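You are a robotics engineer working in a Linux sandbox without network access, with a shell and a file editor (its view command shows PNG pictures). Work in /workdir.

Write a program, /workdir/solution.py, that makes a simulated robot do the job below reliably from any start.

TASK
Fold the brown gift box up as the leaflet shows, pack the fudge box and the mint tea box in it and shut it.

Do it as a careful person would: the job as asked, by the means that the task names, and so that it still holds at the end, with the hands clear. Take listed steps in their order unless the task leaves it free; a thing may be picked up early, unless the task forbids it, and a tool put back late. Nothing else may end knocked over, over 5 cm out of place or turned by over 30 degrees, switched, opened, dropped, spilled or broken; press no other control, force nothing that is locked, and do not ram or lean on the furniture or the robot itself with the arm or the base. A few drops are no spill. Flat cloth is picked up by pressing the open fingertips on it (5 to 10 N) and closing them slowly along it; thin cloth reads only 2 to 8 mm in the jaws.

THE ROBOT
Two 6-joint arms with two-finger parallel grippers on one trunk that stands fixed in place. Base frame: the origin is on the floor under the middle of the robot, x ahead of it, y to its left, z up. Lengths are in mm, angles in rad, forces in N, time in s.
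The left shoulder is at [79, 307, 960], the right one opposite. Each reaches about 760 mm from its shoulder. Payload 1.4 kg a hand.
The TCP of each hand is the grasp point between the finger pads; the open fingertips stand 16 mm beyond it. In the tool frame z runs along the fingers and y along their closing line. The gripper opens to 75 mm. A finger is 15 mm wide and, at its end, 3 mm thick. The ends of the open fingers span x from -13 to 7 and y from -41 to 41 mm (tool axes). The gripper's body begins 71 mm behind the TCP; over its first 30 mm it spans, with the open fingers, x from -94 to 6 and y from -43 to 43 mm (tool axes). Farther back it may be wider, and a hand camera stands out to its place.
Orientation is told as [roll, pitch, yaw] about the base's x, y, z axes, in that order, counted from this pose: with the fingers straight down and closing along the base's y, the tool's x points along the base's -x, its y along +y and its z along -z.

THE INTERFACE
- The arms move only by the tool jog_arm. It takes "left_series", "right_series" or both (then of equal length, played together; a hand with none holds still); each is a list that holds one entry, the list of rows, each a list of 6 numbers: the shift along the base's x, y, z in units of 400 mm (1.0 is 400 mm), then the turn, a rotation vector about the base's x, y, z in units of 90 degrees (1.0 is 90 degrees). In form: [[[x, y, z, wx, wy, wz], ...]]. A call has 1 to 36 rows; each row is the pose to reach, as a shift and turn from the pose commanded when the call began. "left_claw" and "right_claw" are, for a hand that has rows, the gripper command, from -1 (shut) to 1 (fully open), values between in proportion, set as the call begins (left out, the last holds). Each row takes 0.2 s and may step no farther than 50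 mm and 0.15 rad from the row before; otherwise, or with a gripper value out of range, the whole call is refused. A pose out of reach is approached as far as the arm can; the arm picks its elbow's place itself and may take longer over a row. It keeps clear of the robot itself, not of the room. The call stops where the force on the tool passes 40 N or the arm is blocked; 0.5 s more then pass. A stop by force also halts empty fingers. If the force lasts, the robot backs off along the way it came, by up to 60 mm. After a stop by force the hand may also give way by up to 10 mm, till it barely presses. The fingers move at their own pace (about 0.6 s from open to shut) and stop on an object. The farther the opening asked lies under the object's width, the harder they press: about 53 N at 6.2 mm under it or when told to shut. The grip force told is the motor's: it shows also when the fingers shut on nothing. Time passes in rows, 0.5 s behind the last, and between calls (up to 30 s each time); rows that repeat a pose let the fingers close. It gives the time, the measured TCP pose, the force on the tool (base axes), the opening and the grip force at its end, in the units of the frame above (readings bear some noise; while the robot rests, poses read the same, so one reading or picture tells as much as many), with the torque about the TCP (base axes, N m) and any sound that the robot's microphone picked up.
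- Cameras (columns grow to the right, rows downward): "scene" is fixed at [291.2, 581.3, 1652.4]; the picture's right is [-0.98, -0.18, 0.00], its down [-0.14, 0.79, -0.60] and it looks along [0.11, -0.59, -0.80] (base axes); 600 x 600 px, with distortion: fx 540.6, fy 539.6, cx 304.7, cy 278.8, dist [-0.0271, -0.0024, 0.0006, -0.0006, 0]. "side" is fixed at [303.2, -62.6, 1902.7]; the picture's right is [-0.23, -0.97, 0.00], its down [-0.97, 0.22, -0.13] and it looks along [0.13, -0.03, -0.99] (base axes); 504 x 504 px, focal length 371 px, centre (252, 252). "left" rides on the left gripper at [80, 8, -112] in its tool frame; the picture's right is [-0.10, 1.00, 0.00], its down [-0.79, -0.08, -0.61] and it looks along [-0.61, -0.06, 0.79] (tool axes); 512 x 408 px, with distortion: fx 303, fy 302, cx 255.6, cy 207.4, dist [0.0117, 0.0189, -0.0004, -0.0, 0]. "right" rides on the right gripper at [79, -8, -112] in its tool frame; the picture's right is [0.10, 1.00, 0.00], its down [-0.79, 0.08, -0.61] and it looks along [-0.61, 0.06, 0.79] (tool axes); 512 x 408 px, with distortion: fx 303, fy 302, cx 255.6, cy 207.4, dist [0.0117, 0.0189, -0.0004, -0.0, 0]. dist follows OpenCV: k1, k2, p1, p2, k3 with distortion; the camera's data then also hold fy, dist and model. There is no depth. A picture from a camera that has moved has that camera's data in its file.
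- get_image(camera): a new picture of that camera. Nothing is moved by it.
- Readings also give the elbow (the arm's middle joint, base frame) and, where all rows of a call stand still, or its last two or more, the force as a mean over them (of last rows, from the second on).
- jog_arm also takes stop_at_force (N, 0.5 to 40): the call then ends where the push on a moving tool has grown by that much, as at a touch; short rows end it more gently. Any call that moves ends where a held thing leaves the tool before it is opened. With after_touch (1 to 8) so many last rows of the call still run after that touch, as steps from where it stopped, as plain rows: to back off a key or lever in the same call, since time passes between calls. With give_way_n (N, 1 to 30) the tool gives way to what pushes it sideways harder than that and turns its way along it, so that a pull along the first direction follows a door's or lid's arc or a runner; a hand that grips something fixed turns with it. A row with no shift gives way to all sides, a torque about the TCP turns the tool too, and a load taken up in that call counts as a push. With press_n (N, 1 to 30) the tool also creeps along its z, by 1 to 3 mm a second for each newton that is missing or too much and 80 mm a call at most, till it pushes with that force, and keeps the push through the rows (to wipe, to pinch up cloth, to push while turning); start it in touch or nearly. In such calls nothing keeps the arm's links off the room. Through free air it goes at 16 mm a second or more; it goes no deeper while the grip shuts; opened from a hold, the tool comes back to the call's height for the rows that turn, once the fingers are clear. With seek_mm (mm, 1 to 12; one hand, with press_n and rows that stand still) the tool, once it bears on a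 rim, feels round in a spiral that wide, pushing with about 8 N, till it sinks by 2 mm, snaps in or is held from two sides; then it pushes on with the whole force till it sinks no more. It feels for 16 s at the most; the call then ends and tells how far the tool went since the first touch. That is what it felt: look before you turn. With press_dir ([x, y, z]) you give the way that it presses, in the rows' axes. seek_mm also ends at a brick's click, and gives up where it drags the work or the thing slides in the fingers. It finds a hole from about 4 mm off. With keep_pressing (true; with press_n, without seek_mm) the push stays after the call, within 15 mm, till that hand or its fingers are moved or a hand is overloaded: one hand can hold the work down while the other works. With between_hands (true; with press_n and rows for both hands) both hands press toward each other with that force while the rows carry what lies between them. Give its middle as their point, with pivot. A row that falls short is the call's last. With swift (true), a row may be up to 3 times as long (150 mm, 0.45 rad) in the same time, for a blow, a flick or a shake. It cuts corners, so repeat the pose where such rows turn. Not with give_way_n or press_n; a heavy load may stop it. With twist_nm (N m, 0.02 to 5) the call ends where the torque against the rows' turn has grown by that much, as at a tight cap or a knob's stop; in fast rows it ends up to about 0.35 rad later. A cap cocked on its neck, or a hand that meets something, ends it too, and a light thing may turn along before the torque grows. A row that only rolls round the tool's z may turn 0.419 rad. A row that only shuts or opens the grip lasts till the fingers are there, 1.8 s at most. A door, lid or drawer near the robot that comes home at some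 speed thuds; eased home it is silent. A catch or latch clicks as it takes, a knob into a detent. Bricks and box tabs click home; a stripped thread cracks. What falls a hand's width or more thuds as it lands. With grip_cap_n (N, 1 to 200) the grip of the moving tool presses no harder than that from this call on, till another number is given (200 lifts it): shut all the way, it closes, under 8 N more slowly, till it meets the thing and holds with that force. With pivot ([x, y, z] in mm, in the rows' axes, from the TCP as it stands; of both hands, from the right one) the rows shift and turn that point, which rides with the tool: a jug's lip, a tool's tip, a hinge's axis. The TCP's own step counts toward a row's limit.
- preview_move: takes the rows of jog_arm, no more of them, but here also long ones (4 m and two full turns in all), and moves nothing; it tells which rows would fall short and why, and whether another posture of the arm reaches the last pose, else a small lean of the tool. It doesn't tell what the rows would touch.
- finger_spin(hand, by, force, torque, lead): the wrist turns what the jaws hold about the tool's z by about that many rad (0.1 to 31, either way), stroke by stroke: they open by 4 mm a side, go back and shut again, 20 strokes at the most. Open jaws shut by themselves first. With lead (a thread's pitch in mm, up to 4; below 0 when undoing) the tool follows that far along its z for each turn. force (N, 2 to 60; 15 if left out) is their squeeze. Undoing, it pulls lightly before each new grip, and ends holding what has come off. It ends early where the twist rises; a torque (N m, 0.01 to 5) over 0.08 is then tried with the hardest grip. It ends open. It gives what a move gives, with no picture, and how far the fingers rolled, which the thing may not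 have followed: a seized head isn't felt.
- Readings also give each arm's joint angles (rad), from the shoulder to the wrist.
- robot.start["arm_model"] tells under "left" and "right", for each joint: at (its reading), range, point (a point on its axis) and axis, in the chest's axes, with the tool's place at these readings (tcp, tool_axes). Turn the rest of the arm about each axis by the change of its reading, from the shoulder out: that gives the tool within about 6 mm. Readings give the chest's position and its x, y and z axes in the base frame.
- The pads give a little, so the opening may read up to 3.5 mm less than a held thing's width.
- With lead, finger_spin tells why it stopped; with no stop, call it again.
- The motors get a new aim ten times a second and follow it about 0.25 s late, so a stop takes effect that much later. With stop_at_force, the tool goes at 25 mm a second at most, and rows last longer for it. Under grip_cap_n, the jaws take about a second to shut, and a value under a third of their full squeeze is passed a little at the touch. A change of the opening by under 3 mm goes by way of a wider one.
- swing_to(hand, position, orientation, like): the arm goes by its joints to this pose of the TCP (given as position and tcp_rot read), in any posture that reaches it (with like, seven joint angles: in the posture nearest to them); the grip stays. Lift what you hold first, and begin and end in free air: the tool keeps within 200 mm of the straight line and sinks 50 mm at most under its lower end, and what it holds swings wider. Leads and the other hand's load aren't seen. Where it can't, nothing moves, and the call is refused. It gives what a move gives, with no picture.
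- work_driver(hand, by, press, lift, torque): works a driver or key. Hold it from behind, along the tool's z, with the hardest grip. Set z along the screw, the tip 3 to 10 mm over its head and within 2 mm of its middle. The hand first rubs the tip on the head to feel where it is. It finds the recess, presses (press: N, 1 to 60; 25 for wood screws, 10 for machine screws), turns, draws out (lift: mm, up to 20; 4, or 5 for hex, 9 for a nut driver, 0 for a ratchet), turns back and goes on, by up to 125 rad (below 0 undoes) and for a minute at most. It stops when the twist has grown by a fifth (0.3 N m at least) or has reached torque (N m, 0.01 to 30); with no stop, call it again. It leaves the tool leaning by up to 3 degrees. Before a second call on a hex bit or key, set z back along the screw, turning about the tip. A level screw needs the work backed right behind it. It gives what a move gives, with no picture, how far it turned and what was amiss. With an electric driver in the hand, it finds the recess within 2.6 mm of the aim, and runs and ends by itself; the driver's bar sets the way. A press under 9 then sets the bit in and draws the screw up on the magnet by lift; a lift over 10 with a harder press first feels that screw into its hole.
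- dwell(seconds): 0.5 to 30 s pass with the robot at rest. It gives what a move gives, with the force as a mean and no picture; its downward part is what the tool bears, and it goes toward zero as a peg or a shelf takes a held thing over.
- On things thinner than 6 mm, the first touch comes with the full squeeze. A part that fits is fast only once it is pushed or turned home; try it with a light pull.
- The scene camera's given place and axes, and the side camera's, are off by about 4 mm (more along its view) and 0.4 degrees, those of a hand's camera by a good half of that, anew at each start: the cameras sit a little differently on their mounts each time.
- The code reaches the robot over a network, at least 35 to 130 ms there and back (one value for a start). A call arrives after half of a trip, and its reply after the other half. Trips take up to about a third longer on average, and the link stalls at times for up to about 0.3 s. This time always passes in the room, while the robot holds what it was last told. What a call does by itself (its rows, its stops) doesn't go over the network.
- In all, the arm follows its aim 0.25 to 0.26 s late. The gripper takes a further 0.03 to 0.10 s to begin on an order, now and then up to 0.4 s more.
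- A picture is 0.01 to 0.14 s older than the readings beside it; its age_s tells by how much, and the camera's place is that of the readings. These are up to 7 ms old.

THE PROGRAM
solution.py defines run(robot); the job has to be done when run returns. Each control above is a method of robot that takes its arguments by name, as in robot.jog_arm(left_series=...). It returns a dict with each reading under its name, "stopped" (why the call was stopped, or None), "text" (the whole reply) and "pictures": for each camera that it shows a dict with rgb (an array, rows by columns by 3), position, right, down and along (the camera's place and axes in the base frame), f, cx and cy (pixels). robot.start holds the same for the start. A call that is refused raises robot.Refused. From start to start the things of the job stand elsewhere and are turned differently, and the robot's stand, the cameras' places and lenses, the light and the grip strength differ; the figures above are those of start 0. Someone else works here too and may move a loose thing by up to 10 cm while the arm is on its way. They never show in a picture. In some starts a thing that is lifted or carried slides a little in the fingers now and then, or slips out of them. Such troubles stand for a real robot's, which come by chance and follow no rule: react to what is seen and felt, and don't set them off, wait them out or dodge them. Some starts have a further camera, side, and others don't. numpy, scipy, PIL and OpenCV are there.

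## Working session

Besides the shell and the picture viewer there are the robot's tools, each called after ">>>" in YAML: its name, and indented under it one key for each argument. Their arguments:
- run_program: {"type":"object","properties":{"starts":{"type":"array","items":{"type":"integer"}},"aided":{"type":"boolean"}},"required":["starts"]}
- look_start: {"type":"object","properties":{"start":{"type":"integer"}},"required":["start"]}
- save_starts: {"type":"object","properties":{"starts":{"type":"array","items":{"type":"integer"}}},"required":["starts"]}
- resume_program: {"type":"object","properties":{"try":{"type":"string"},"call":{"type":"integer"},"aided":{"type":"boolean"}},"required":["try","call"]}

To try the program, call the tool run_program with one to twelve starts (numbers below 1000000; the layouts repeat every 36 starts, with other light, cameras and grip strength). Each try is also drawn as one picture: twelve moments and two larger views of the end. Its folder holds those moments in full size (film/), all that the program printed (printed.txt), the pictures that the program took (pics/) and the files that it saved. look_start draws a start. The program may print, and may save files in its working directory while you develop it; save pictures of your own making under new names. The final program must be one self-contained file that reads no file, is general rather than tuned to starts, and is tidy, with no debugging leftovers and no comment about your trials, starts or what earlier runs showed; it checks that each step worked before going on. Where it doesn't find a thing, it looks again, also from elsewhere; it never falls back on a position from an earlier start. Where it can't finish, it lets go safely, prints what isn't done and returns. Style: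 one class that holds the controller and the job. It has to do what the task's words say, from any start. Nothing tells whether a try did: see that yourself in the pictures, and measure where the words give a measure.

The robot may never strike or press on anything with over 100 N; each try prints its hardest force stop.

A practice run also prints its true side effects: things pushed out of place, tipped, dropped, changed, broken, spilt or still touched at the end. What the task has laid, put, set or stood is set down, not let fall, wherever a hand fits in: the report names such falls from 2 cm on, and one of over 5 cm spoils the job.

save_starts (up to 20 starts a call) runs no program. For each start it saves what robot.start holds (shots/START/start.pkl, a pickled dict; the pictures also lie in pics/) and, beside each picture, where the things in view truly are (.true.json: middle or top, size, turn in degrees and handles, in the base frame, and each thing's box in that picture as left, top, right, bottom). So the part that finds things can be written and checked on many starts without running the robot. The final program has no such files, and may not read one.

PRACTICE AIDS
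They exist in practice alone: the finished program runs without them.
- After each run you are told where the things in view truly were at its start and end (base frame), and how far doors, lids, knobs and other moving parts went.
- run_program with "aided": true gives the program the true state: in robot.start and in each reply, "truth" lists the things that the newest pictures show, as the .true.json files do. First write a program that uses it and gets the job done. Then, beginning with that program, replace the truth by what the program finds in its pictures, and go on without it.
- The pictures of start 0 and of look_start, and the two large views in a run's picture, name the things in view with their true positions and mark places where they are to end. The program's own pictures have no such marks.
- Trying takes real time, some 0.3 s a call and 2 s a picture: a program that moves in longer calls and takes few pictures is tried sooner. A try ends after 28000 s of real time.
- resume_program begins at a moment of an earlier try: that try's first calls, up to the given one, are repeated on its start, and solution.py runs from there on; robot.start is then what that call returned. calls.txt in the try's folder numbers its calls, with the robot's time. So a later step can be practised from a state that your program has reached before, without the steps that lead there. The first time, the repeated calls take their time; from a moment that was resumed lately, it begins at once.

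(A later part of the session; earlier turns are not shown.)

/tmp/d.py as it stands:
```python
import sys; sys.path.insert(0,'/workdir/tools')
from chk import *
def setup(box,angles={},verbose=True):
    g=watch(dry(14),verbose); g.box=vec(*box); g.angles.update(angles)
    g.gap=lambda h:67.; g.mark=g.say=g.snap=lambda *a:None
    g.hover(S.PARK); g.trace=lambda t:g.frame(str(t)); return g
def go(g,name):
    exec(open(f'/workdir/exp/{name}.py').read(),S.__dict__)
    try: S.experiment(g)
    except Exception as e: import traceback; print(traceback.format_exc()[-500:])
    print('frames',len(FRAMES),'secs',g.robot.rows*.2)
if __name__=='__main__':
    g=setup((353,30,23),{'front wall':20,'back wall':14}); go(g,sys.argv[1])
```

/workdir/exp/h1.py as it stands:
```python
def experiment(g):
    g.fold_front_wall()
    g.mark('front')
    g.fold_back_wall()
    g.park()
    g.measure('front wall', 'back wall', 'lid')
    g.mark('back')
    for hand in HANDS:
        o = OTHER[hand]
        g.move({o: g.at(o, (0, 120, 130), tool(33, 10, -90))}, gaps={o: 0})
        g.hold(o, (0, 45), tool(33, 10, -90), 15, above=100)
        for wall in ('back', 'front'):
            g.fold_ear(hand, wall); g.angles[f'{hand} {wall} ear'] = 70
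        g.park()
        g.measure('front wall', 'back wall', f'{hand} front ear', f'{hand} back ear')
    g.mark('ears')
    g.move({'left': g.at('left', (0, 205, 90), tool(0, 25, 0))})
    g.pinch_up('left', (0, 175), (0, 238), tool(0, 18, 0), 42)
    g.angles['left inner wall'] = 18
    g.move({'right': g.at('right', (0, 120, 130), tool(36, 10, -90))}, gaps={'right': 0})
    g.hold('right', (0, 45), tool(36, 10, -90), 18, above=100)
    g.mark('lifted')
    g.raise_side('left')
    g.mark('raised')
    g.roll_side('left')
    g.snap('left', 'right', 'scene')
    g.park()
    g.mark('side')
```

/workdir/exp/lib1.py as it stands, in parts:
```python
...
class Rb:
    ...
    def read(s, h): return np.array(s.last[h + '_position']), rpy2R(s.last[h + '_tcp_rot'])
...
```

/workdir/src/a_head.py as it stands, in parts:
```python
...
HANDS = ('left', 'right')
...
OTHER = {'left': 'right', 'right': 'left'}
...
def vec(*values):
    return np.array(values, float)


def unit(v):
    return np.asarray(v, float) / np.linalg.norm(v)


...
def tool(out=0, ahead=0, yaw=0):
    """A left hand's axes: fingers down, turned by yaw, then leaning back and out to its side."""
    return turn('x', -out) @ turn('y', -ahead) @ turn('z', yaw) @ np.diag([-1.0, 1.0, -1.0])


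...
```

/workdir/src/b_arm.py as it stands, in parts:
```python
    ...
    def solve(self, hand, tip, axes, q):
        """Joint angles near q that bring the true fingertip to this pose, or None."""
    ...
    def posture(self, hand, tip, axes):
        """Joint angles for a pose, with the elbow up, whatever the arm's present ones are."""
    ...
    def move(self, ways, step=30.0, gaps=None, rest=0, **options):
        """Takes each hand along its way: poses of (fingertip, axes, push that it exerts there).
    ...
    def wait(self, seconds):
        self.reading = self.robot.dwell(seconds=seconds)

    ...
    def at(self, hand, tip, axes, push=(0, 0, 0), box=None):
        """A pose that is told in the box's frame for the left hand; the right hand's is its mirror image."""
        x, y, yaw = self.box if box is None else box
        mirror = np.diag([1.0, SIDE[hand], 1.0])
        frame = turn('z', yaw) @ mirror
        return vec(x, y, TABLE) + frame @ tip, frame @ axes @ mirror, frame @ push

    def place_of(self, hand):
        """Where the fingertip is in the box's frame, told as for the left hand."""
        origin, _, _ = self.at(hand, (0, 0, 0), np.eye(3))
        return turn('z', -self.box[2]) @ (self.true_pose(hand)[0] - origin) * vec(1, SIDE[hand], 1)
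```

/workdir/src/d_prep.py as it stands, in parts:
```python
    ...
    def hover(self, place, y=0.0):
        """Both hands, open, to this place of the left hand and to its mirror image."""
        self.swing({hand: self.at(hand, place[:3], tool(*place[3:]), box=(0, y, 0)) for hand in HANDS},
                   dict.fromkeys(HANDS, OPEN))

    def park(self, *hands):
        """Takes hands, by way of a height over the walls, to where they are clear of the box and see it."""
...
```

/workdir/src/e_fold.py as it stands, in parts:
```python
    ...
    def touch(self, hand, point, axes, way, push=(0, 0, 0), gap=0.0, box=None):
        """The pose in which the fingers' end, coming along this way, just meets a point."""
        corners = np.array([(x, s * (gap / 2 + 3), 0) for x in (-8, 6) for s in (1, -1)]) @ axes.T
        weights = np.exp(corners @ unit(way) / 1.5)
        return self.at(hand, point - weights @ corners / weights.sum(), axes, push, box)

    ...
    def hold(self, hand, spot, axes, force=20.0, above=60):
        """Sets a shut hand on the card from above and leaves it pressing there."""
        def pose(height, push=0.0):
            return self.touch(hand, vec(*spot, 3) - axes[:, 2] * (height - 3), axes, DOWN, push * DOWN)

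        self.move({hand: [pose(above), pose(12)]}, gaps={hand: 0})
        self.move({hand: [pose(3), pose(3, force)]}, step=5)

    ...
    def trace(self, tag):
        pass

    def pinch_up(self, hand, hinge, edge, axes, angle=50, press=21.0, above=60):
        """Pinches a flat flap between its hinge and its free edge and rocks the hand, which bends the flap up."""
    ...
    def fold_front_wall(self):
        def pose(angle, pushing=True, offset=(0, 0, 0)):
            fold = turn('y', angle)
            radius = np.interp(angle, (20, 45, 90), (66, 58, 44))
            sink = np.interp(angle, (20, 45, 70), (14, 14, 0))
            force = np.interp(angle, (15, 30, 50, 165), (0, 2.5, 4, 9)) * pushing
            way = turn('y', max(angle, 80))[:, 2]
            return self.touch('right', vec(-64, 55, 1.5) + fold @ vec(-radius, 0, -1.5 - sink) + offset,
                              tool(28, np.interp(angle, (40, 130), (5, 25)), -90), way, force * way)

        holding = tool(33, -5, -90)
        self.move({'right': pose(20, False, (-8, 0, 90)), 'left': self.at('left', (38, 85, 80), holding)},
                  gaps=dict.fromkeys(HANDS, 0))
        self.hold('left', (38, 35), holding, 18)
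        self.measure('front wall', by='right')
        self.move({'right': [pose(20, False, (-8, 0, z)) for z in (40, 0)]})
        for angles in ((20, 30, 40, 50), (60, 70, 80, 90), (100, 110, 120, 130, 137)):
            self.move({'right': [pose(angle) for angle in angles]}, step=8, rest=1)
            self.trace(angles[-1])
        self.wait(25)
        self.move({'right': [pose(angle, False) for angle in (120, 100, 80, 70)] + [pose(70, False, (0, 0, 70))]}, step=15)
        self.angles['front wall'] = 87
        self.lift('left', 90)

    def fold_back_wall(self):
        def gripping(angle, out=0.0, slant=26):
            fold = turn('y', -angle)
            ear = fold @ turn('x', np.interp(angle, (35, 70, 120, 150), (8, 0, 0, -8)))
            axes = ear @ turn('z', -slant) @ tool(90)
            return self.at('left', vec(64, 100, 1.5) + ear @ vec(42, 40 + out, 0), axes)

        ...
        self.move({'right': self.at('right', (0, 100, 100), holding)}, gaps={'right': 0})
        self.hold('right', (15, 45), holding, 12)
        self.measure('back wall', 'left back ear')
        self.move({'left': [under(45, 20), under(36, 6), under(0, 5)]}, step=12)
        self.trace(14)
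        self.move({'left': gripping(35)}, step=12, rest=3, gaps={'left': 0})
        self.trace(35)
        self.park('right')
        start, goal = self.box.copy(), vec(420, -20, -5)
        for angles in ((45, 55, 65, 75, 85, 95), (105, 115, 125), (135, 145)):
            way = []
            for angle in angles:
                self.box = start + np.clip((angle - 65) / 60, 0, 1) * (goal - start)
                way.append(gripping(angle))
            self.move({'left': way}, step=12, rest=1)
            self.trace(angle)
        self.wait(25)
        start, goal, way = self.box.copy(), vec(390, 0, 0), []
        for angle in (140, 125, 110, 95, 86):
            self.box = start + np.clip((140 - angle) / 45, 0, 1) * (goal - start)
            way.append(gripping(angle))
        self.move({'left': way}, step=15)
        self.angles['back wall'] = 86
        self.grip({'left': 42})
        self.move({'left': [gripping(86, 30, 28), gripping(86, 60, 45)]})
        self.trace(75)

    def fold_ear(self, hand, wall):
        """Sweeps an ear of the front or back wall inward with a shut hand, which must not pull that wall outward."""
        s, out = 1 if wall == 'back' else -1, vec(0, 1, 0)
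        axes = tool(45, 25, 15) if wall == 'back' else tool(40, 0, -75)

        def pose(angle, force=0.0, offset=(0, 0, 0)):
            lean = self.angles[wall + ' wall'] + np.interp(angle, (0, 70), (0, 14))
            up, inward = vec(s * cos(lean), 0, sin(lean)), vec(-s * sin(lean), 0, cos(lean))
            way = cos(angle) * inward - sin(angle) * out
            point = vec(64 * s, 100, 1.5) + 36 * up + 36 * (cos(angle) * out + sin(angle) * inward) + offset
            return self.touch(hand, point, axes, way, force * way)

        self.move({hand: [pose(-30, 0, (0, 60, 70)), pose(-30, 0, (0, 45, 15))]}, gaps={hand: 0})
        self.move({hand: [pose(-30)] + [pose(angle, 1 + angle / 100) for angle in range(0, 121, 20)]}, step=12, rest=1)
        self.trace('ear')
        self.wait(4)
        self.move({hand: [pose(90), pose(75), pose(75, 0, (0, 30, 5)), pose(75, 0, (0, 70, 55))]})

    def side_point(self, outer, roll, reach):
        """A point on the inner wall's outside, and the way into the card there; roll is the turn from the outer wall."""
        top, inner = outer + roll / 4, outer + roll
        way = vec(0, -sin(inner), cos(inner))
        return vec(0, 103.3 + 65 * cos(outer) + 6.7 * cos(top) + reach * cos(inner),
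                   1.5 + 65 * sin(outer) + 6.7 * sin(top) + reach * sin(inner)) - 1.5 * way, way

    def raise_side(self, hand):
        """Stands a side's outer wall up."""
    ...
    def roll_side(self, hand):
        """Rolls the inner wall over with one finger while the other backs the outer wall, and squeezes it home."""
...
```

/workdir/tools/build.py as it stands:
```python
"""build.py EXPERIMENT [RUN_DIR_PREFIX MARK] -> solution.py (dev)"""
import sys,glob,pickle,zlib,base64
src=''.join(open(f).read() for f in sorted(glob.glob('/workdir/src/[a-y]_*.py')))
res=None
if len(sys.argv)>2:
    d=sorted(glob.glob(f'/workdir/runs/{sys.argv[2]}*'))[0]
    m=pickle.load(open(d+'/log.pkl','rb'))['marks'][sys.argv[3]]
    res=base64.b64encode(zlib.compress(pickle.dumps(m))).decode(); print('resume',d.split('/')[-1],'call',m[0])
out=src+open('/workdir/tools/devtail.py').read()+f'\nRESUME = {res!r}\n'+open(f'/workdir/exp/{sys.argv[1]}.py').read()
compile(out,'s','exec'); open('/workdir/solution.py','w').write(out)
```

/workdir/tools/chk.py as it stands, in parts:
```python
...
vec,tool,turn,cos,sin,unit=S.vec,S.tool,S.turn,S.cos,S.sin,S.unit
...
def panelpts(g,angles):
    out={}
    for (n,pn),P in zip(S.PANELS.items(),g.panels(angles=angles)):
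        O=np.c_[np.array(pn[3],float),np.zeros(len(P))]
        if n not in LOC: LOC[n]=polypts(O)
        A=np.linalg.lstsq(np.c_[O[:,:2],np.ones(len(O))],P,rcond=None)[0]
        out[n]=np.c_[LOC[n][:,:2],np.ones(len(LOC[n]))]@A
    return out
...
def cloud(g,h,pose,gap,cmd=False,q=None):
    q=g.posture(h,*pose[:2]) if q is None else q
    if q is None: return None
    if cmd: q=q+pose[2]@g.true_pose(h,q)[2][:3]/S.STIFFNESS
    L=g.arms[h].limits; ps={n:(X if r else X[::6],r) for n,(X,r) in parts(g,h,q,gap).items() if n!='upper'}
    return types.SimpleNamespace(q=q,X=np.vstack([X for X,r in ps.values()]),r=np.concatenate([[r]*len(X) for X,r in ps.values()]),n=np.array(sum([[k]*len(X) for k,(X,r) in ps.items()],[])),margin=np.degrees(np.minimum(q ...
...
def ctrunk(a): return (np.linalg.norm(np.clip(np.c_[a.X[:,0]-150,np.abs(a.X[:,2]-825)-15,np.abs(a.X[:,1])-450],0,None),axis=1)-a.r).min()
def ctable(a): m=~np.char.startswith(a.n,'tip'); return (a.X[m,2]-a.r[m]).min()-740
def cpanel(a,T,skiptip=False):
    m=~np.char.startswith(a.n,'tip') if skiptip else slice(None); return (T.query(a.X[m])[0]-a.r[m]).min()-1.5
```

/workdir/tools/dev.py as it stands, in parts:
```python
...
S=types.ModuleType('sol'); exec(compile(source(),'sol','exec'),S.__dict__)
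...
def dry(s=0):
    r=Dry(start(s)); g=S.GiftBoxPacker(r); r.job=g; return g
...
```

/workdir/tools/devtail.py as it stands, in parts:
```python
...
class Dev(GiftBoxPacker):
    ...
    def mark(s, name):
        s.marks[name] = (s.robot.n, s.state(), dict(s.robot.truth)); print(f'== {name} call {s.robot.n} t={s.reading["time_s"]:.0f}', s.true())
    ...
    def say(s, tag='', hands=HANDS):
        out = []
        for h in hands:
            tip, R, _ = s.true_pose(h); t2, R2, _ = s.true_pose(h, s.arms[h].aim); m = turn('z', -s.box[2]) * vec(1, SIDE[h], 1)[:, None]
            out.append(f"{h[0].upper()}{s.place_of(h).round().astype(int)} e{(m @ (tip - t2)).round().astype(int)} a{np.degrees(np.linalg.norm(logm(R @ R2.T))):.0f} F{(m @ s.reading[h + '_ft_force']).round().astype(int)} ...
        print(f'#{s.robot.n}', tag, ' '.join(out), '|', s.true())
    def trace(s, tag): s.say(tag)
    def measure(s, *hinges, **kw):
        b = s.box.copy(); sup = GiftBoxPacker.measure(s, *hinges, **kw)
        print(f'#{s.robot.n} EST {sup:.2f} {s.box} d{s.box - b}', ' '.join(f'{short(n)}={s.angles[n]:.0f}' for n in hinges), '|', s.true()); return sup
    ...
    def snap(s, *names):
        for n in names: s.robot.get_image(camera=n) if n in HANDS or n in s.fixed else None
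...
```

>>> resume_program:
  try: "030_start14"
  call: 97
  aided: true

```text
start 14: the program ran to its end; ended at 314 s after 62 calls; force stops 1, the hardest at 40 N; side effects: welcome box is still touched; picture: runs/033_start14/film.png
truly, at the start (base frame, mm): brown gift box middle [305.0, -44.0, 741.0], turned -75.0 degrees; fudge box middle [209.0, 333.0, 750.0], turned -4.0 degrees; brown gift box inside top [309.0, -43.0, 743.0], turned -75.0 degrees; mint tea box middle [247.0, -374.0, 750.0], turned 145.0 degrees; brown gift box left outer wall middle [268.0, 87.0, 741.0], turned to 0.0 degrees (shut 90.0, open 0.0); brown gift box left back ear middle [362.0, 105.0, 741.0], turned to 0.0 degrees (shut 90.0, open 0.0); brown gift box left wall top middle [259.0, 122.0, 741.0], turned to 0.0 degrees (shut 90.0, open 0.0); brown gift box left inner wall middle [249.0, 156.0, 741.0], turned to 0.0 degrees (shut 90.0, open 0.0); brown gift box back wall middle [398.0, -18.0, 741.0], turned to -0.0 degrees (shut 90.0, open 0.0); brown gift box left front ear middle [179.0, 55.0, 741.0], turned to -0.0 degrees (shut 90.0, open 0.0); brown gift box left lid wing middle [459.0, 119.0, 741.0], turned to 0.0 degrees (shut 90.0, open 0.0); brown gift box right front ear middle [247.0, -193.0, 741.0], turned to -0.0 degrees (shut 90.0, open 0.0); brown gift box right outer wall middle [341.0, -175.0, 741.0], turned to 0.0 degrees (shut 90.0, open 0.0); brown gift box right wall top middle [351.0, -210.0, 741.0], turned to 0.0 degrees (shut 90.0, open 0.0); brown gift box front wall middle [212.0, -70.0, 741.0], turned to 0.0 degrees (shut 90.0, open 0.0); brown gift box lid middle [489.0, 7.0, 741.0], turned to -0.0 degrees (shut 90.0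, open 0.0)
truly, at the end (base frame, mm): brown gift box middle [402.0, 6.0, 741.0], turned -101.0 degrees; fudge box middle [209.0, 333.0, 750.0], turned -4.0 degrees; brown gift box inside top [405.0, 5.0, 743.0], turned -101.0 degrees; mint tea box middle [247.0, -374.0, 750.0], turned 145.0 degrees; brown gift box right outer wall middle [377.0, -128.0, 742.0], turned to 0.0 degrees (shut 90.0, open 0.0); brown gift box right back ear middle [428.0, -111.0, 779.0], turned to 70.2 degrees (shut 90.0, open 0.0); brown gift box right front ear middle [311.0, -108.0, 772.0], turned to 0.5 degrees (shut 90.0, open 0.0); brown gift box left back ear middle [468.0, 106.0, 779.0], turned to 67.7 degrees (shut 90.0, open 0.0); brown gift box right wall top middle [370.0, -163.0, 742.0], turned to 0.9 degrees (shut 90.0, open 0.0); brown gift box left outer wall middle [427.0, 140.0, 742.0], turned to 0.5 degrees (shut 90.0, open 0.0); brown gift box front wall middle [335.0, 18.0, 773.0], turned to 82.7 degrees (shut 90.0, open 0.0); brown gift box back wall middle [474.0, -8.0, 773.0], turned to 73.4 degrees (shut 90.0, open 0.0); brown gift box left front ear middle [358.0, 145.0, 772.0], turned to 0.1 degrees (shut 90.0, open 0.0); brown gift box right inner wall middle [364.0, -198.0, 742.0], turned to 0.1 degrees (shut 90.0, open 0.0); brown gift box left wall top middle [433.0, 175.0, 742.0], turned to 0.8 degrees (shut 90.0, open 0.0); brown gift box right lid wing middle [480.0, -127.0, 865.0], turned to 0.0 degrees (shut 90.0, open 0.0)
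truly, parts that move: brown gift box left outer wall turns from 90 (shut) to 0 (open) degrees: 0 at the start, 0 to 2.1 on the way, 0.5 at the end; brown gift box left back ear turns from 90 (shut) to 0 (open) degrees: 0 at the start, -8.3 to 119 on the way, 67.7 at the end; brown gift box left wall top turns from 90 (shut) to 0 (open) degrees: 0 at the start, 0 to 1.3 on the way, 0.8 at the end; brown gift box left inner wall turns from 90 (shut) to 0 (open) degrees: 0 at the start, 0 to 0.5 on the way, 0.4 at the end; brown gift box back wall turns from 90 (shut) to 0 (open) degrees: -0 at the start, -0 to 138.4 on the way, 73.4 at the end; brown gift box left front ear turns from 90 (shut) to 0 (open) degrees: -0 at the start, -8.2 to 0.5 on the way, 0.1 at the end; brown gift box left lid wing turns from 90 (shut) to 0 (open) degrees: 0 at the start, -0.3 to 0 on the way, -0.2 at the end; brown gift box right front ear turns from 90 (shut) to 0 (open) degrees: -0 at the start, -8.2 to 0.5 on the way, 0.5 at the end
3  9] e[1 2 3] a0 F[-1  0 13] g0.1 | bawa=33 frwa=82 Lbaea=7 box[353, 30, 741]25/0
#123 95 L[ 48 140  41] e[-12   0  -2] a5 F[-2  0  3] g2.1 R[-56 319 191] e[-1  5  1] a0 F[ 0  0 -2] g0.1 | bawa=89 frwa=82 Lbaea=-8 Louwa=2 box[389, 0, 749]18/3
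#124 125 L[ 35 140  36] e[-5  0 -1] a2 F[-3 -1  2] g2.1 R[-14 299 191] e[0 6 1] a0 F[-1  0 -1] g0.1 | bawa=122 frwa=82 Lbaea=-2 Louwa=2 box[412, -18, 749]-5/3
#125 145 L[ 28 138  35] e[-5 -2  6] a3 F[-2  1  6] g2.2 R[-14 299 191] e[0 6 1] a0 F[ 0 -1 -2] g0.1 | bawa=138 frwa=82 Lbaea=-3 box[403, -14, 746]-10/3
#129 75 L[ 67 195  44] e[ 0 -5  1] a2 F[ 0  0 -1] g42.2 R[ -8 317 193] e[2 6 3] a1 F[-1  0 -1] g0.1 | bawa=80 frwa=82 Lbaea=2 box[386, 7, 741]-3/0
#134 EST 0.78 [386.2  11.1  -3.3] d[-3.8 11.1 -3.3] frwa=102 bawa=79 li=1 | bawa=80 frwa=82 Lbaea=2 box[386, 7, 741]-3/0
== back call 134 t=240 bawa=80 frwa=82 Lbaea=2 box[386, 7, 741]-3/0
#139 ear L[30 81 36] e[ 1 -1  3] a1 F[0 1 1] g0.0 R[ 1 42  9] e[0 2 3] a0 F[-1  2 18] g0.1 | bawa=77 frwa=82 Lbaea=119 box[387, 8, 741]-3/0
#143 ear L[-48  90  14] e[-28   1  -1] a6 F[-2  2  2] g0.0 R[ 6 45  9] e[5 5 3] a2 F[-1  3 17] g0.1 | bawa=76 frwa=116 Lbaea=68 box[396, 4, 741]-7/0
#150 EST 0.82 [401.    8.9 -10.9] d[14.9 -2.2 -7.6] frwa=118 bawa=75 Lfrea=70 Lbaea=134 | bawa=75 frwa=83 Lbaea=68 box[401, 6, 741]-11/0
#155 ear L[ 2 44 10] e[2 4 4] a1 F[ 0  4 19] g0.0 R[36 81 40] e[ 5 -2  4] a1 F[-1  1  0] g0.1 | bawa=75 frwa=83 Lbaea=68 Rbaea=122 box[401, 5, 741]-11/0
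   #159 NOTE ['stopped in row 17 (right hand): the force on the tool passed its limit at 40 N (the readings are from after the stop); the commanded pose is now the measured one']
121, 20)]}, step=12, rest=1)
    ~~~~~~~~~^^^^^^^^^^^^^^^^^^^^^^^^^^^^^^^^^^^^^^^^^^^^^^^^^^^^^^^^^^^^^^^^^^^^^^^^^^^^^^^^^^^^^^^^^^^^^^^^^^^^^^
  File "solution.py", line 238, in move
    self.play({hand: path + path[-1:] * rest for hand, path in paths.items()}, gaps, **options)
    ~~~~~~~~~^^^^^^^^^^^^^^^^^^^^^^^^^^^^^^^^^^^^^^^^^^^^^^^^^^^^^^^^^^^^^^^^^^^^^^^^^^^^^^^^^^
  File "solution.py", line 306, in play
    raise RuntimeError(f'the arms stopped: {self.reading["stopped"] or "out of reach"}')
RuntimeError: the arms stopped: stopped in row 17 (right hand): the force on the tool passed its limit at 40 N (the readings are from after the stop); the commanded pose is now the measured one

#159 died L[ 4 43 11] e[0 0 0] a0 F[-2  2  5] g0.0 R[-8 90 10] e[0 0 0] a0 F[ 0 -2  0] g0.1 | bawa=73 frwa=83 Lbaea=68 Rbaea=70 box[402, 6, 741]-11/0
```

```bash
cd /workdir
sed -i "s/self.wait(25)/self.wait(6)/; s/self.angles\['front wall'\] = 87/self.angles['front wall'] = 82/; s/self.angles\['back wall'\] = 86/self.angles['back wall'] = 78/" src/e_fold.py
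cat > exp/h3.py <<'E'
def holdit(g, o, force=15):
    g.move({o: g.at(o, (0, 120, 130), tool(36, 10, -90))}, gaps={o: 0})
    g.hold(o, (0, 45), tool(36, 10, -90), force, above=100)
def experiment(g):
    g.angles.update({'front wall': 82, 'back wall': 78, 'lid': 0})
    for hand in HANDS:
        g.move({hand: g.at(hand, (0, 205, 90), tool(0, 25, 0))})
        g.pinch_up(hand, (0, 175), (0, 238), tool(0, 25, 0), 48)
        g.angles[hand + ' inner wall'] = 20
        holdit(g, OTHER[hand])
        for wall in ('back', 'front'):
            g.fold_ear(hand, wall); g.angles[f'{hand} {wall} ear'] = 68
        if hand == 'left': g.park()
    g.mark('ears')
    g.raise_side('right')
    g.mark('raised')
    g.roll_side('right')
    g.snap('left', 'right', 'scene')
    g.park()
    g.mark('side')
E
python3 - <<'E'
import sys; sys.path.insert(0,'/tmp')
from d import *
g=setup((386,10,-3)); go(g,'h3')
E
python3 tools/build.py h3 033 back
```

```text
call 1 hover<setup : joint 7 r4
call 12 fold_ear<experiment : l.f+/Lbaea, l.f-/Lbaea
call 15 fold_ear<experiment : l.f+/Lfrea, l.f-/Lfrea
call 20 pinch_up<experiment : trunk 31 r.cam/cmd
call 21 grip<pinch_up : trunk 31 r.cam/cmd
call 28 fold_ear<experiment : r.f-/Rbaea, r.f+/Rbaea
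call 31 fold_ear<experiment : r.f+/Rfrea, r.f-/Rfrea
call 34 raise_side<experiment : r.f+/Rinwa
call 35 raise_side<experiment : r.f+/Rinwa, r.f-/Rinwa
call 40 roll_side<experiment : r.f+/Rinwa, r.f-/Rinwa, r.body/Rinwa
call 41 roll_side<experiment : r.f-/Rinwa, r.body/Rinwa, r.f-/Rfrea
call 42 roll_side<experiment : r.f-/Rinwa, r.body/Rinwa, r.f-/Rfrea
call 43 roll_side<experiment : r.f-/Rfrea
call 44 roll_side<experiment : r.f-/Rfrea
call 48 roll_side<experiment : r.f-/Rfrea, r.body/Rinwa
call 49 roll_side<experiment : r.f-/Rfrea, r.body/Rinwa
call 51 grip<roll_side : r.f-/Rfrea, r.f-/Rbaea
call 52 lift<roll_side : r.f-/Rfrea, r.f-/Rbaea
frames 24 secs 149.5
resume 033_start14 call 134
```

>>> resume_program:
  try: "033_start14"
  call: 134
  aided: true

```text
start 14: the program ran to its end; ended at 405 s after 76 calls; force stops 0; side effects: none; picture: runs/034_start14/film.png
truly, at the start (base frame, mm): brown gift box middle [305.0, -44.0, 741.0], turned -75.0 degrees; fudge box middle [209.0, 333.0, 750.0], turned -4.0 degrees; brown gift box inside top [309.0, -43.0, 743.0], turned -75.0 degrees; mint tea box middle [247.0, -374.0, 750.0], turned 145.0 degrees; brown gift box left outer wall middle [268.0, 87.0, 741.0], turned to 0.0 degrees (shut 90.0, open 0.0); brown gift box left back ear middle [362.0, 105.0, 741.0], turned to 0.0 degrees (shut 90.0, open 0.0); brown gift box left wall top middle [259.0, 122.0, 741.0], turned to 0.0 degrees (shut 90.0, open 0.0); brown gift box left inner wall middle [249.0, 156.0, 741.0], turned to 0.0 degrees (shut 90.0, open 0.0); brown gift box back wall middle [398.0, -18.0, 741.0], turned to -0.0 degrees (shut 90.0, open 0.0); brown gift box left front ear middle [179.0, 55.0, 741.0], turned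 to -0.0 degrees (shut 90.0, open 0.0); brown gift box left lid wing middle [459.0, 119.0, 741.0], turned to 0.0 degrees (shut 90.0, open 0.0); brown gift box right front ear middle [247.0, -193.0, 741.0], turned to -0.0 degrees (shut 90.0, open 0.0); brown gift box right outer wall middle [341.0, -175.0, 741.0], turned to 0.0 degrees (shut 90.0, open 0.0); brown gift box right wall top middle [351.0, -210.0, 741.0], turned to 0.0 degrees (shut 90.0, open 0.0); brown gift box front wall middle [212.0, -70.0, 741.0], turned to 0.0 degrees (shut 90.0, open 0.0); brown gift box lid middle [489.0, 7.0, 741.0], turned to -0.0 degrees (shut 90.0, open 0.0)
truly, at the end (base frame, mm): brown gift box middle [408.0, 2.0, 741.0], turned -93.0 degrees; fudge box middle [209.0, 333.0, 750.0], turned -4.0 degrees; brown gift box inside top [412.0, 2.0, 743.0], turned -93.0 degrees; mint tea box middle [247.0, -374.0, 750.0], turned 145.0 degrees; brown gift box right inner wall middle [398.0, -204.0, 749.0], turned to 14.2 degrees (shut 90.0, open 0.0); brown gift box left inner wall middle [418.0, 207.0, 753.0], turned to 20.5 degrees (shut 90.0, open 0.0); brown gift box right wall top middle [400.0, -169.0, 742.0], turned to 0.1 degrees (shut 90.0, open 0.0); box leaflet middle [629.0, -363.0, 873.0], turned -96.0 degrees; brown gift box left wall top middle [417.0, 174.0, 742.0], turned to 0.9 degrees (shut 90.0, open 0.0); brown gift box right lid wing middle [510.0, -119.0, 862.0], turned to 0.0 degrees (shut 90.0, open 0.0); brown gift box left front ear middle [347.0, 134.0, 773.0], turned to 0.9 degrees (shut 90.0, open 0.0); brown gift box right front ear middle [334.0, -123.0, 773.0], turned to 0.8 degrees (shut 90.0, open 0.0); brown gift box left lid wing middle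 [521.0, 113.0, 862.0], turned to -0.2 degrees (shut 90.0, open 0.0); brown gift box right outer wall middle [401.0, -133.0, 741.0], turned to -0.0 degrees (shut 90.0, open 0.0); brown gift box left outer wall middle [415.0, 138.0, 742.0], turned to 0.0 degrees (shut 90.0, open 0.0); brown gift box right back ear middle [451.0, -108.0, 780.0], turned to 72.8 degrees (shut 90.0, open 0.0)
truly, parts that move: brown gift box left outer wall turns from 90 (shut) to 0 (open) degrees: 0 at the start, -0.8 to 2.1 on the way, 0 at the end; brown gift box left back ear turns from 90 (shut) to 0 (open) degrees: 0 at the start, -9.9 to 127.5 on the way, 72.9 at the end; brown gift box left wall top turns from 90 (shut) to 0 (open) degrees: 0 at the start, 0 to 1.6 on the way, 0.9 at the end; brown gift box left inner wall turns from 90 (shut) to 0 (open) degrees: 0 at the start, 0 to 50.7 on the way, 20.5 at the end; brown gift box back wall turns from 90 (shut) to 0 (open) degrees: -0 at the start, -0 to 138.7 on the way, 70.4 at the end; brown gift box left front ear turns from 90 (shut) to 0 (open) degrees: -0 at the start, -8.2 to 5.6 on the way, 0.9 at the end; brown gift box left lid wing turns from 90 (shut) to 0 (open) degrees: 0 at the start, -0.3 to 0 on the way, -0.2 at the end; brown gift box right front ear turns from 90 (shut) to 0 (open) degrees: -0 at the start, -8.2 to 1.8 on the way, 0.8 at the end
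Linwa=20 Rbaea=73 Rinwa=22 box[408, 2, 741]-3/0
== raised call 188 t=372 bawa=70 frwa=83 Lbaea=73 Linwa=20 Rbaea=73 Rinwa=22 box[408, 2, 741]-3/0
#192 EST 0.47 [412.9   4.8  -3.3] d[ 0.6 -1.7  0.3] Rouwa=5 Rinwa=-26 | bawa=70 frwa=83 Lbaea=73 Linwa=20 Rbaea=73 Rinwa=22 box[408, 2, 741]-3/0
#194 roll 60 L[-1 49 11] e[7 1 4] a1 F[ 0 -1 17] g0.0 R[-5 91 75] e[-5 -1 -4] a1 F[-2  2  0] g74.3 | bawa=70 frwa=83 Lbaea=73 Linwa=20 Rbaea=73 Rinwa=14 box[408, 2, 741]-3/0
#195 roll 90 L[-1 49 11] e[6 1 4] a1 F[-1  2 19] g0.0 R[-1 82 59] e[-1 -1 -1] a0 F[-2  2  1] g65.8 | bawa=70 frwa=83 Lbaea=73 Linwa=20 Rbaea=73 Rinwa=14 box[408, 2, 741]-3/0
#196 roll 120 L[-1 50 11] e[7 2 4] a1 F[-1  1 17] g0.0 R[-2 82 45] e[-2 -1 -1] a0 F[-2  2  1] g49.8 | bawa=70 frwa=83 Lbaea=73 Linwa=20 Rbaea=73 Rinwa=14 box[408, 2, 741]-3/0
#197 roll 150 L[-1 49 11] e[7 1 4] a1 F[ 0  1 18] g0.0 R[-1 90 31] e[-1 -1 -1] a0 F[-1  2  1] g31.7 | bawa=70 frwa=83 Lbaea=73 Linwa=20 Rbaea=73 Rinwa=14 box[408, 2, 741]-3/0
#198 roll 170 L[-1 49 10] e[6 1 4] a1 F[-1  2 19] g0.0 R[-2 96 25] e[-2 -1 -1] a0 F[-2  2  0] g16.6 | bawa=70 frwa=83 Lbaea=73 Linwa=20 Rbaea=73 Rinwa=14 box[408, 2, 741]-3/0
#199 shut L[-1 49 11] e[7 1 4] a1 F[ 0  1 18] g0.0 R[ -2 100  24] e[-2  0 -4] a0 F[ 1  0 -1] g0.0 | bawa=70 frwa=83 Lbaea=73 Linwa=20 Rbaea=73 Rinwa=14 box[408, 2, 741]-3/0
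#200 rock 0 8 L[-1 49 11] e[7 1 4] a1 F[-1  2 17] g0.0 R[-14 108  17] e[-14   8 -11] a3 F[ 0 -1  1] g0.0 | bawa=70 frwa=83 Lbaea=73 Linwa=20 Rbaea=73 Rinwa=14 box[408, 2, 741]-3/0
#201 rock -6 8 L[-1 49 11] e[7 2 4] a2 F[ 0  1 18] g0.0 R[-23 106   9] e[-23   9 -20] a5 F[-2  2  1] g0.0 | bawa=70 frwa=83 Lbaea=73 Linwa=20 Rbaea=73 Rinwa=14 box[408, 2, 741]-3/0
#202 rock 8 8 L[-1 48 11] e[7 1 4] a2 F[-1  1 17] g0.0 R[-23 116   7] e[-23  12 -21] a6 F[ 1 -2  1] g0.0 | bawa=70 frwa=83 Lbaea=73 Linwa=20 Rbaea=73 Rinwa=14 box[408, 2, 741]-3/0
#203 rock 0 16 L[-1 49 11] e[7 2 4] a2 F[ 0  1 18] g0.0 R[-25 115   7] e[-25  15 -21] a6 F[0 2 8] g0.0 | bawa=70 frwa=83 Lbaea=73 Linwa=20 Rbaea=73 Rinwa=14 box[408, 2, 741]-3/0
#205 open L[-1 49 11] e[7 1 4] a1 F[-1  1 18] g0.0 R[ -4 103  22] e[-4  3 -6] a1 F[ 0  1 -1] g29.9 | bawa=70 frwa=83 Lbaea=73 Linwa=20 Rbaea=73 Rinwa=14 box[408, 2, 741]-3/0
#206 free L[-1 49 11] e[7 1 4] a1 F[ 0  3 17] g0.0 R[  7  96 112] e[ 7 -4  3] a2 F[ 0  1 -2] g29.9 | bawa=70 frwa=83 Lbaea=73 Linwa=20 Rbaea=73 Rinwa=14 box[408, 2, 741]-3/0
== side call 210 t=405 bawa=70 frwa=83 Lbaea=73 Linwa=20 Rbaea=73 Rinwa=14 box[408, 2, 741]-3/0
```

```bash
cd /workdir && cat runs/034_start14/printed.txt | head -20 | cut -c1-230
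```

```text
#140 EST 0.57 [388.6  11.9  -4.4] d[ 2.5  0.9 -1.1]  | bawa=80 frwa=82 box[386, 8, 741]-4/0
#142 pinched L[ -2 208   5] e[-2  1  3] a1 F[-3  1 25] g68.5 R[ 16 357 187] e[-2  1 -3] a1 F[-1  0 -1] g0.0 | bawa=80 frwa=82 box[386, 12, 742]-4/0
#143 rocked L[ -2 194  32] e[-2  1  4] a1 F[-4  3 28] g62.7 R[ 17 357 187] e[-2  1 -3] a1 F[-3  0 -1] g0.0 | bawa=79 frwa=82 Linwa=51 box[386, 11, 742]-4/0
#149 ear L[30 81 36] e[ 0 -1  2] a1 F[0 1 1] g0.0 R[ 1 42  9] e[1 1 3] a0 F[-1  3 19] g0.0 | bawa=80 frwa=82 Lbaea=127 Linwa=21 box[388, 14, 741]-4/0
#153 ear L[-51  89  30] e[-22   1   1] a5 F[-1  1  1] g0.0 R[ 4 45  9] e[4 4 3] a1 F[-1  3 18] g0.0 | bawa=76 frwa=112 Lbaea=73 Lfrea=6 Linwa=21 box[393, 11, 742]-7/0
#162 EST 0.77 [400.8  13.3  -8.9] d[12.2  1.4 -4.5]  | bawa=76 frwa=83 Lbaea=73 Linwa=20 box[397, 12, 741]-9/0
#164 pinched L[-75 339 194] e[-1  3  4] a0 F[ 1 -1  0] g0.0 R[ -7 208   2] e[-7  2  0] a2 F[-2  2 25] g65.8 | bawa=76 frwa=82 Lbaea=73 Linwa=20 box[397, 10, 742]-9/0
#165 rocked L[-75 339 194] e[-1  3  4] a0 F[ 1  0 -2] g0.0 R[ -9 194  31] e[-9  2  5] a2 F[-2  3 28] g62.8 | bawa=76 frwa=82 Lbaea=73 Linwa=20 Rinwa=49 Rwato=3 box[397, 10, 742]-9/0
#171 ear L[ 2 44 10] e[1 4 4] a1 F[-1  3 19] g0.0 R[33 81 37] e[ 3 -1  3] a1 F[-1  3  1] g0.0 | bawa=72 frwa=82 Lbaea=73 Linwa=20 Rbaea=127 Rinwa=20 box[397, 6, 741]-9/0
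#175 ear L[ 3 44 10] e[2 4 4] a1 F[-1  4 19] g0.0 R[-60  92  23] e[-31   4  -5] a6 F[-4  2  2] g0.0 | bawa=71 frwa=115 Lbaea=73 Linwa=20 Rbaea=73 Rfrea=2 Rinwa=19 box[400, 6, 741]-8/0
== ears call 177 t=346 bawa=70 frwa=83 Lbaea=73 Linwa=20 Rbaea=73 Rinwa=19 box[408, 2, 741]-3/0
#182 EST 0.59 [412.3   6.5  -3.6] d[11.6 -6.8  5.3] Rinwa=19 | bawa=70 frwa=83 Lbaea=73 Linwa=20 Rbaea=73 Rinwa=19 box[408, 2, 741]-3/0
#184 lifted L[-1 47 10] e[7 1 4] a1 F[ 0  1 16] g0.0 R[  1 134 106] e[-2 -4  1] a1 F[0 0 0] g0.0 | bawa=70 frwa=83 Lbaea=73 Linwa=20 Rbaea=73 Rinwa=26 box[408, 2, 741]-3/0
#185 deep L[-1 47 10] e[6 1 4] a1 F[ 0  0 17] g0.0 R[ -9 176  17] e[-4  0 -1] a1 F[0 2 1] g0.0 | bawa=70 frwa=83 Lbaea=73 Linwa=20 Rbaea=73 Rinwa=22 box[408, 2, 741]-3/0
#186 up L[-1 47 10] e[6 1 4] a1 F[ 1  2 17] g0.0 R[ 1 90 79] e[-4 -8  4] a2 F[-2  0  1] g0.0 | bawa=70 frwa=83 Lbaea=73 Linwa=20 Rbaea=73 Rinwa=22 box[408, 2, 741]-3/0
#188 rests L[-1 47 11] e[7 1 4] a1 F[-1  2 17] g0.0 R[  6 179  90] e[ 7 -4  6] a2 F[-1 -1 -2] g0.0 | bawa=70 frwa=83 Lbaea=73 Linwa=20 Rbaea=73 Rinwa=22 box[408, 2, 741]-3/0
== raised call 188 t=372 bawa=70 frwa=83 Lbaea=73 Linwa=20 Rbaea=73 Rinwa=22 box[408, 2, 741]-3/0
#192 EST 0.47 [412.9   4.8  -3.3] d[ 0.6 -1.7  0.3] Rouwa=5 Rinwa=-26 | bawa=70 frwa=83 Lbaea=73 Linwa=20 Rbaea=73 Rinwa=22 box[408, 2, 741]-3/0
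#194 roll 60 L[-1 49 11] e[7 1 4] a1 F[ 0 -1 17] g0.0 R[-5 91 75] e[-5 -1 -4] a1 F[-2  2  0] g74.3 | bawa=70 frwa=83 Lbaea=73 Linwa=20 Rbaea=73 Rinwa=14 box[408, 2, 741]-3/0
#195 roll 90 L[-1 49 11] e[6 1 4] a1 F[-1  2 19] g0.0 R[-1 82 59] e[-1 -1 -1] a0 F[-2  2  1] g65.8 | bawa=70 frwa=83 Lbaea=73 Linwa=20 Rbaea=73 Rinwa=14 box[408, 2, 741]-3/0
```

```bash
cd /workdir && python3 - <<'E'
s=open('src/e_fold.py').read()
s=s.replace("(100, 110, 120, 130, 137)):","(100, 110, 120, 130, 138, 146)):").replace("(15, 30, 50, 165), (0, 2.5, 4, 9))","(15, 30, 50, 135, 146), (0, 2.5, 4, 7, 10))")
s=s.replace("self.angles['front wall'] = 82","self.angles['front wall'] = 86").replace("self.angles['back wall'] = 78","self.angles['back wall'] = 86")
s=s.replace("np.interp(angle, (35, 70, 120, 150), (8, 0, 0, -8))","np.interp(angle, (35, 70, 130, 160), (8, 0, 0, -25))").replace("(135, 145)):","(135, 145, 152, 160)):").replace("(140, 125, 110, 95, 86):","(145, 130, 110, 95, 88):").replace("gripping(86,","gripping(88,")
a=s.index("    def fold_ear"); b=s.index("    def side_point")
s=s[:a]+'''    def fold_ear(self, hand, wall):
        """Sweeps an ear of the front or back wall inward with a shut hand, which must not pull that wall outward."""
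        s = 1 if wall == 'back' else -1
        axes = tool(45, 25, 15) if wall == 'back' else tool(45, 15, -90)

        def pose(inward, out, force=0.0, height=33):
            way = unit(vec(-s * out, -max(inward - 8, 0), 0))
            return self.touch(hand, vec(s * (64 - inward), 100 + out, height), axes, way, force * way)

        self.move({hand: [pose(-42, 90, 0, 100), pose(-42, 75, 0, 45)]}, gaps={hand: 0})
        self.move({hand: [pose(-42, 40), pose(-15, 42), pose(10, 44, 1.5), pose(32, 38, 2), pose(46, 24, 2)]}, step=12)
        self.trace('half')
        self.move({hand: [pose(51, 8, 2), pose(49, -6, 2), pose(44, -15, 2)]}, step=10, rest=1)
        self.trace('ear')
        self.wait(3)
        self.move({hand: [pose(48, 0), pose(48, 30), pose(48, 70, 0, 90)]}, step=15)
        self.trace('left')

'''+s[b:]
open('src/e_fold.py','w').write(s)
s=open('exp/h3.py').read()
s=s.replace("    g.angles.update({'front wall': 82, 'back wall': 78, 'lid': 0})\n","""    g.fold_front_wall()
    g.mark('front')
    g.fold_back_wall()
    g.park()
    g.measure()
    g.mark('back')
""")
open('exp/h4.py','w').write(s)
s=open('tools/devtail.py').read()
s=s.replace("    def trace(s, tag): s.say(tag)","    def trace(s, tag): s.say(tag, [h for h in HANDS if s.arms[h].push[2] > -10 and s.place_of(h)[1] < 290] or HANDS)")
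open('tools/devtail.py','w').write(s)
E
python3 /tmp/d.py h4 | grep -v roll_side;  python3 tools/build.py h4 030 lift1
```

```text
call 1 hover<setup : joint 7 r4
call 6 fold_front_wall<experiment : r.f-/frwa
call 15 fold_back_wall<experiment : l.f+/Lbaea
call 16 fold_back_wall<experiment : l.f+/Lliwi
Traceback (most recent call last):
  File "/tmp/d.py", line 9, in go
    try: S.experiment(g)
         ~~~~~~~~~~~~^^^
  File "<string>", line 7, in experiment
  File "sol", line 859, in fold_back_wall
  File "sol", line 231, in move
RuntimeError: the left arm cannot reach [466. 115. 773.]

frames 7 secs 50.300000000000004
resume 030_start14 call 97
```

```bash
cd /workdir && cat > /tmp/s2.py <<'E'
import sys; sys.path.insert(0,'/workdir/tools')
from chk import *
import itertools
g=dry(14)
def gripping(angle,e,slant=26):
    ear=turn('y',-angle)@turn('x',e); axes=ear@turn('z',-slant)@tool(90)
    return g.at('left',vec(64,100,1.5)+ear@vec(42,40,0),axes)
g.hover(S.PARK)
for box in itertools.product((400,430),(-50,-20,20),(-15,-5,5,15)):
    g.box=vec(*box); q=g.posture('left',*gripping(90,0)[:2]); out=[]
    for a,e in ((100,0),(115,0),(130,0),(140,-7),(150,-15),(160,-22)):
        if q is not None: q=g.solve('left',*gripping(a,e)[:2],q)
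        if a>=130 and q is not None:
            c=cloud(g,'left',gripping(a,e),3,q=q); L=g.arms['left'].limits; m=np.degrees(np.minimum(q-L[:,0],L[:,1]-q)); out.append(f'{a}: j{m.argmin()+1} {m.min():.0f} t{ctable(c):.0f} k{ctrunk(c):.0f}')
    print(box,*out,sep=' | ')
E
python3 /tmp/s2.py
```

```text
(400, -50, -15) | 130: j6 18 t6 k222 | 140: j6 2 t20 k215
(400, -50, -5) | 130: j5 28 t6 k160 | 140: j6 22 t20 k158 | 150: j6 8 t28 k156
(400, -50, 5) | 130: j4 20 t6 k103 | 140: j4 22 t20 k100 | 150: j6 23 t28 k99 | 160: j6 12 t29 k90
(400, -50, 15)
(400, -20, -15) | 130: j6 7 t6 k222
(400, -20, -5) | 130: j5 25 t6 k167 | 140: j6 14 t20 k166
(400, -20, 5) | 130: j4 25 t6 k106 | 140: j4 27 t20 k104 | 150: j6 17 t28 k103 | 160: j6 6 t29 k93
(400, -20, 15) | 130: j4 2 t6 k58 | 140: j4 3 t20 k55 | 150: j4 8 t28 k56 | 160: j4 7 t29 k50
(400, 20, -15)
(400, 20, -5) | 130: j6 16 t6 k183
(400, 20, 5) | 130: j5 27 t6 k116 | 140: j6 21 t20 k114 | 150: j6 7 t28 k113
(400, 20, 15) | 130: j4 7 t6 k62 | 140: j4 9 t20 k60 | 150: j4 13 t28 k61 | 160: j4 11 t29 k53
(430, -50, -15) | 130: j6 16 t6 k252
(430, -50, -5) | 130: j5 28 t6 k189 | 140: j6 21 t20 k187 | 150: j6 6 t28 k184
(430, -50, 5) | 130: j4 27 t6 k131 | 140: j4 29 t20 k128 | 150: j6 21 t28 k127 | 160: j6 10 t29 k117
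(430, -50, 15) | 130: j4 9 t6 k82 | 140: j4 10 t20 k79 | 150: j4 15 t28 k79 | 160: j4 15 t29 k73
(430, -20, -15) | 130: j6 6 t6 k252
(430, -20, -5) | 130: j5 24 t6 k196 | 140: j6 13 t20 k194
(430, -20, 5) | 130: j4 31 t6 k134 | 140: j6 30 t20 k132 | 150: j6 16 t28 k130 | 160: j6 5 t29 k120
(430, -20, 15) | 130: j4 10 t6 k83 | 140: j4 12 t20 k80 | 150: j4 16 t28 k80 | 160: j4 16 t29 k73
(430, 20, -15)
(430, 20, -5) | 130: j6 16 t6 k210
(430, 20, 5) | 130: j5 27 t6 k142 | 140: j6 21 t20 k140 | 150: j6 7 t28 k139
(430, 20, 15) | 130: j4 15 t6 k87 | 140: j4 17 t20 k84 | 150: j4 21 t28 k84 | 160: j6 11 t29 k76
```

```bash
cd /workdir && sed -i "s/vec(420, -20, -5)/vec(410, -45, 7)/; s/(35, 70, 130, 160), (8, 0, 0, -25)/(35, 70, 115, 160), (8, 0, 0, -22)/" src/e_fold.py && python3 /tmp/d.py h4 | grep -v roll_side;  python3 tools/build.py h4 030 lift1
```

```text
call 1 hover<setup : joint 7 r4
call 6 fold_front_wall<experiment : r.f-/frwa
call 15 fold_back_wall<experiment : l.f+/Lbaea
call 16 fold_back_wall<experiment : l.f+/Lliwi
call 21 fold_back_wall<experiment : l.f-/Lfrea, l.body/Lfrea
call 35 fold_ear<experiment : l.f+/Lbaea, l.f-/Lbaea
call 39 fold_ear<experiment : l.f+/Lfrea, l.f-/Lfrea
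call 53 fold_ear<experiment : r.f+/Rbaea, r.f-/Rbaea
call 57 fold_ear<experiment : r.f+/Rfrea, r.f-/Rfrea
call 61 raise_side<experiment : r.f+/Rinwa
call 62 raise_side<experiment : r.f+/Rinwa, r.f-/Rinwa
frames 41 secs 214.60000000000002
resume 030_start14 call 97
```

```bash
cd /workdir && cat >> /tmp/s2.py <<'E'
print('----')
g.box=vec(410,-45,7); g.angles['front wall']=86; g.angles['left front ear']=-8
pp=panelpts(g,None); T=cKDTree(np.vstack([pp['left front ear'],pp['front wall']]))
q=g.posture('left',*gripping(130,0)[:2])
for a in (140,145,150,155):
    o=[]
    for e in (-5,-12,-20):
        qq=g.solve('left',*gripping(a,e)[:2],q); o.append(round(cpanel(cloud(g,'left',gripping(a,e),3,q=qq),T)))
    print(a,o)
E
python3 /tmp/s2.py | sed -n '/----/,$p'
```

```text
----
140 [33, 41, 48]
145 [22, 29, 37]Traceback (most recent call last):
  File "/tmp/s2.py", line 23, in <module>
    qq=g.solve('left',*gripping(a,e)[:2],q); o.append(round(cpanel(cloud(g,'left',gripping(a,e),3,q=qq),T)))
                                                            ~~~~~~^^^^^^^^^^^^^^^^^^^^^^^^^^^^^^^^^^^^^^^^
  File "/workdir/tools/chk.py", line 149, in cpanel
    m=~np.char.startswith(a.n,'tip') if skiptip else slice(None); return (T.query(a.X[m])[0]-a.r[m]).min()-1.5
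                                                                                  ^^^
AttributeError: 'NoneType' object has no attribute 'X'
```

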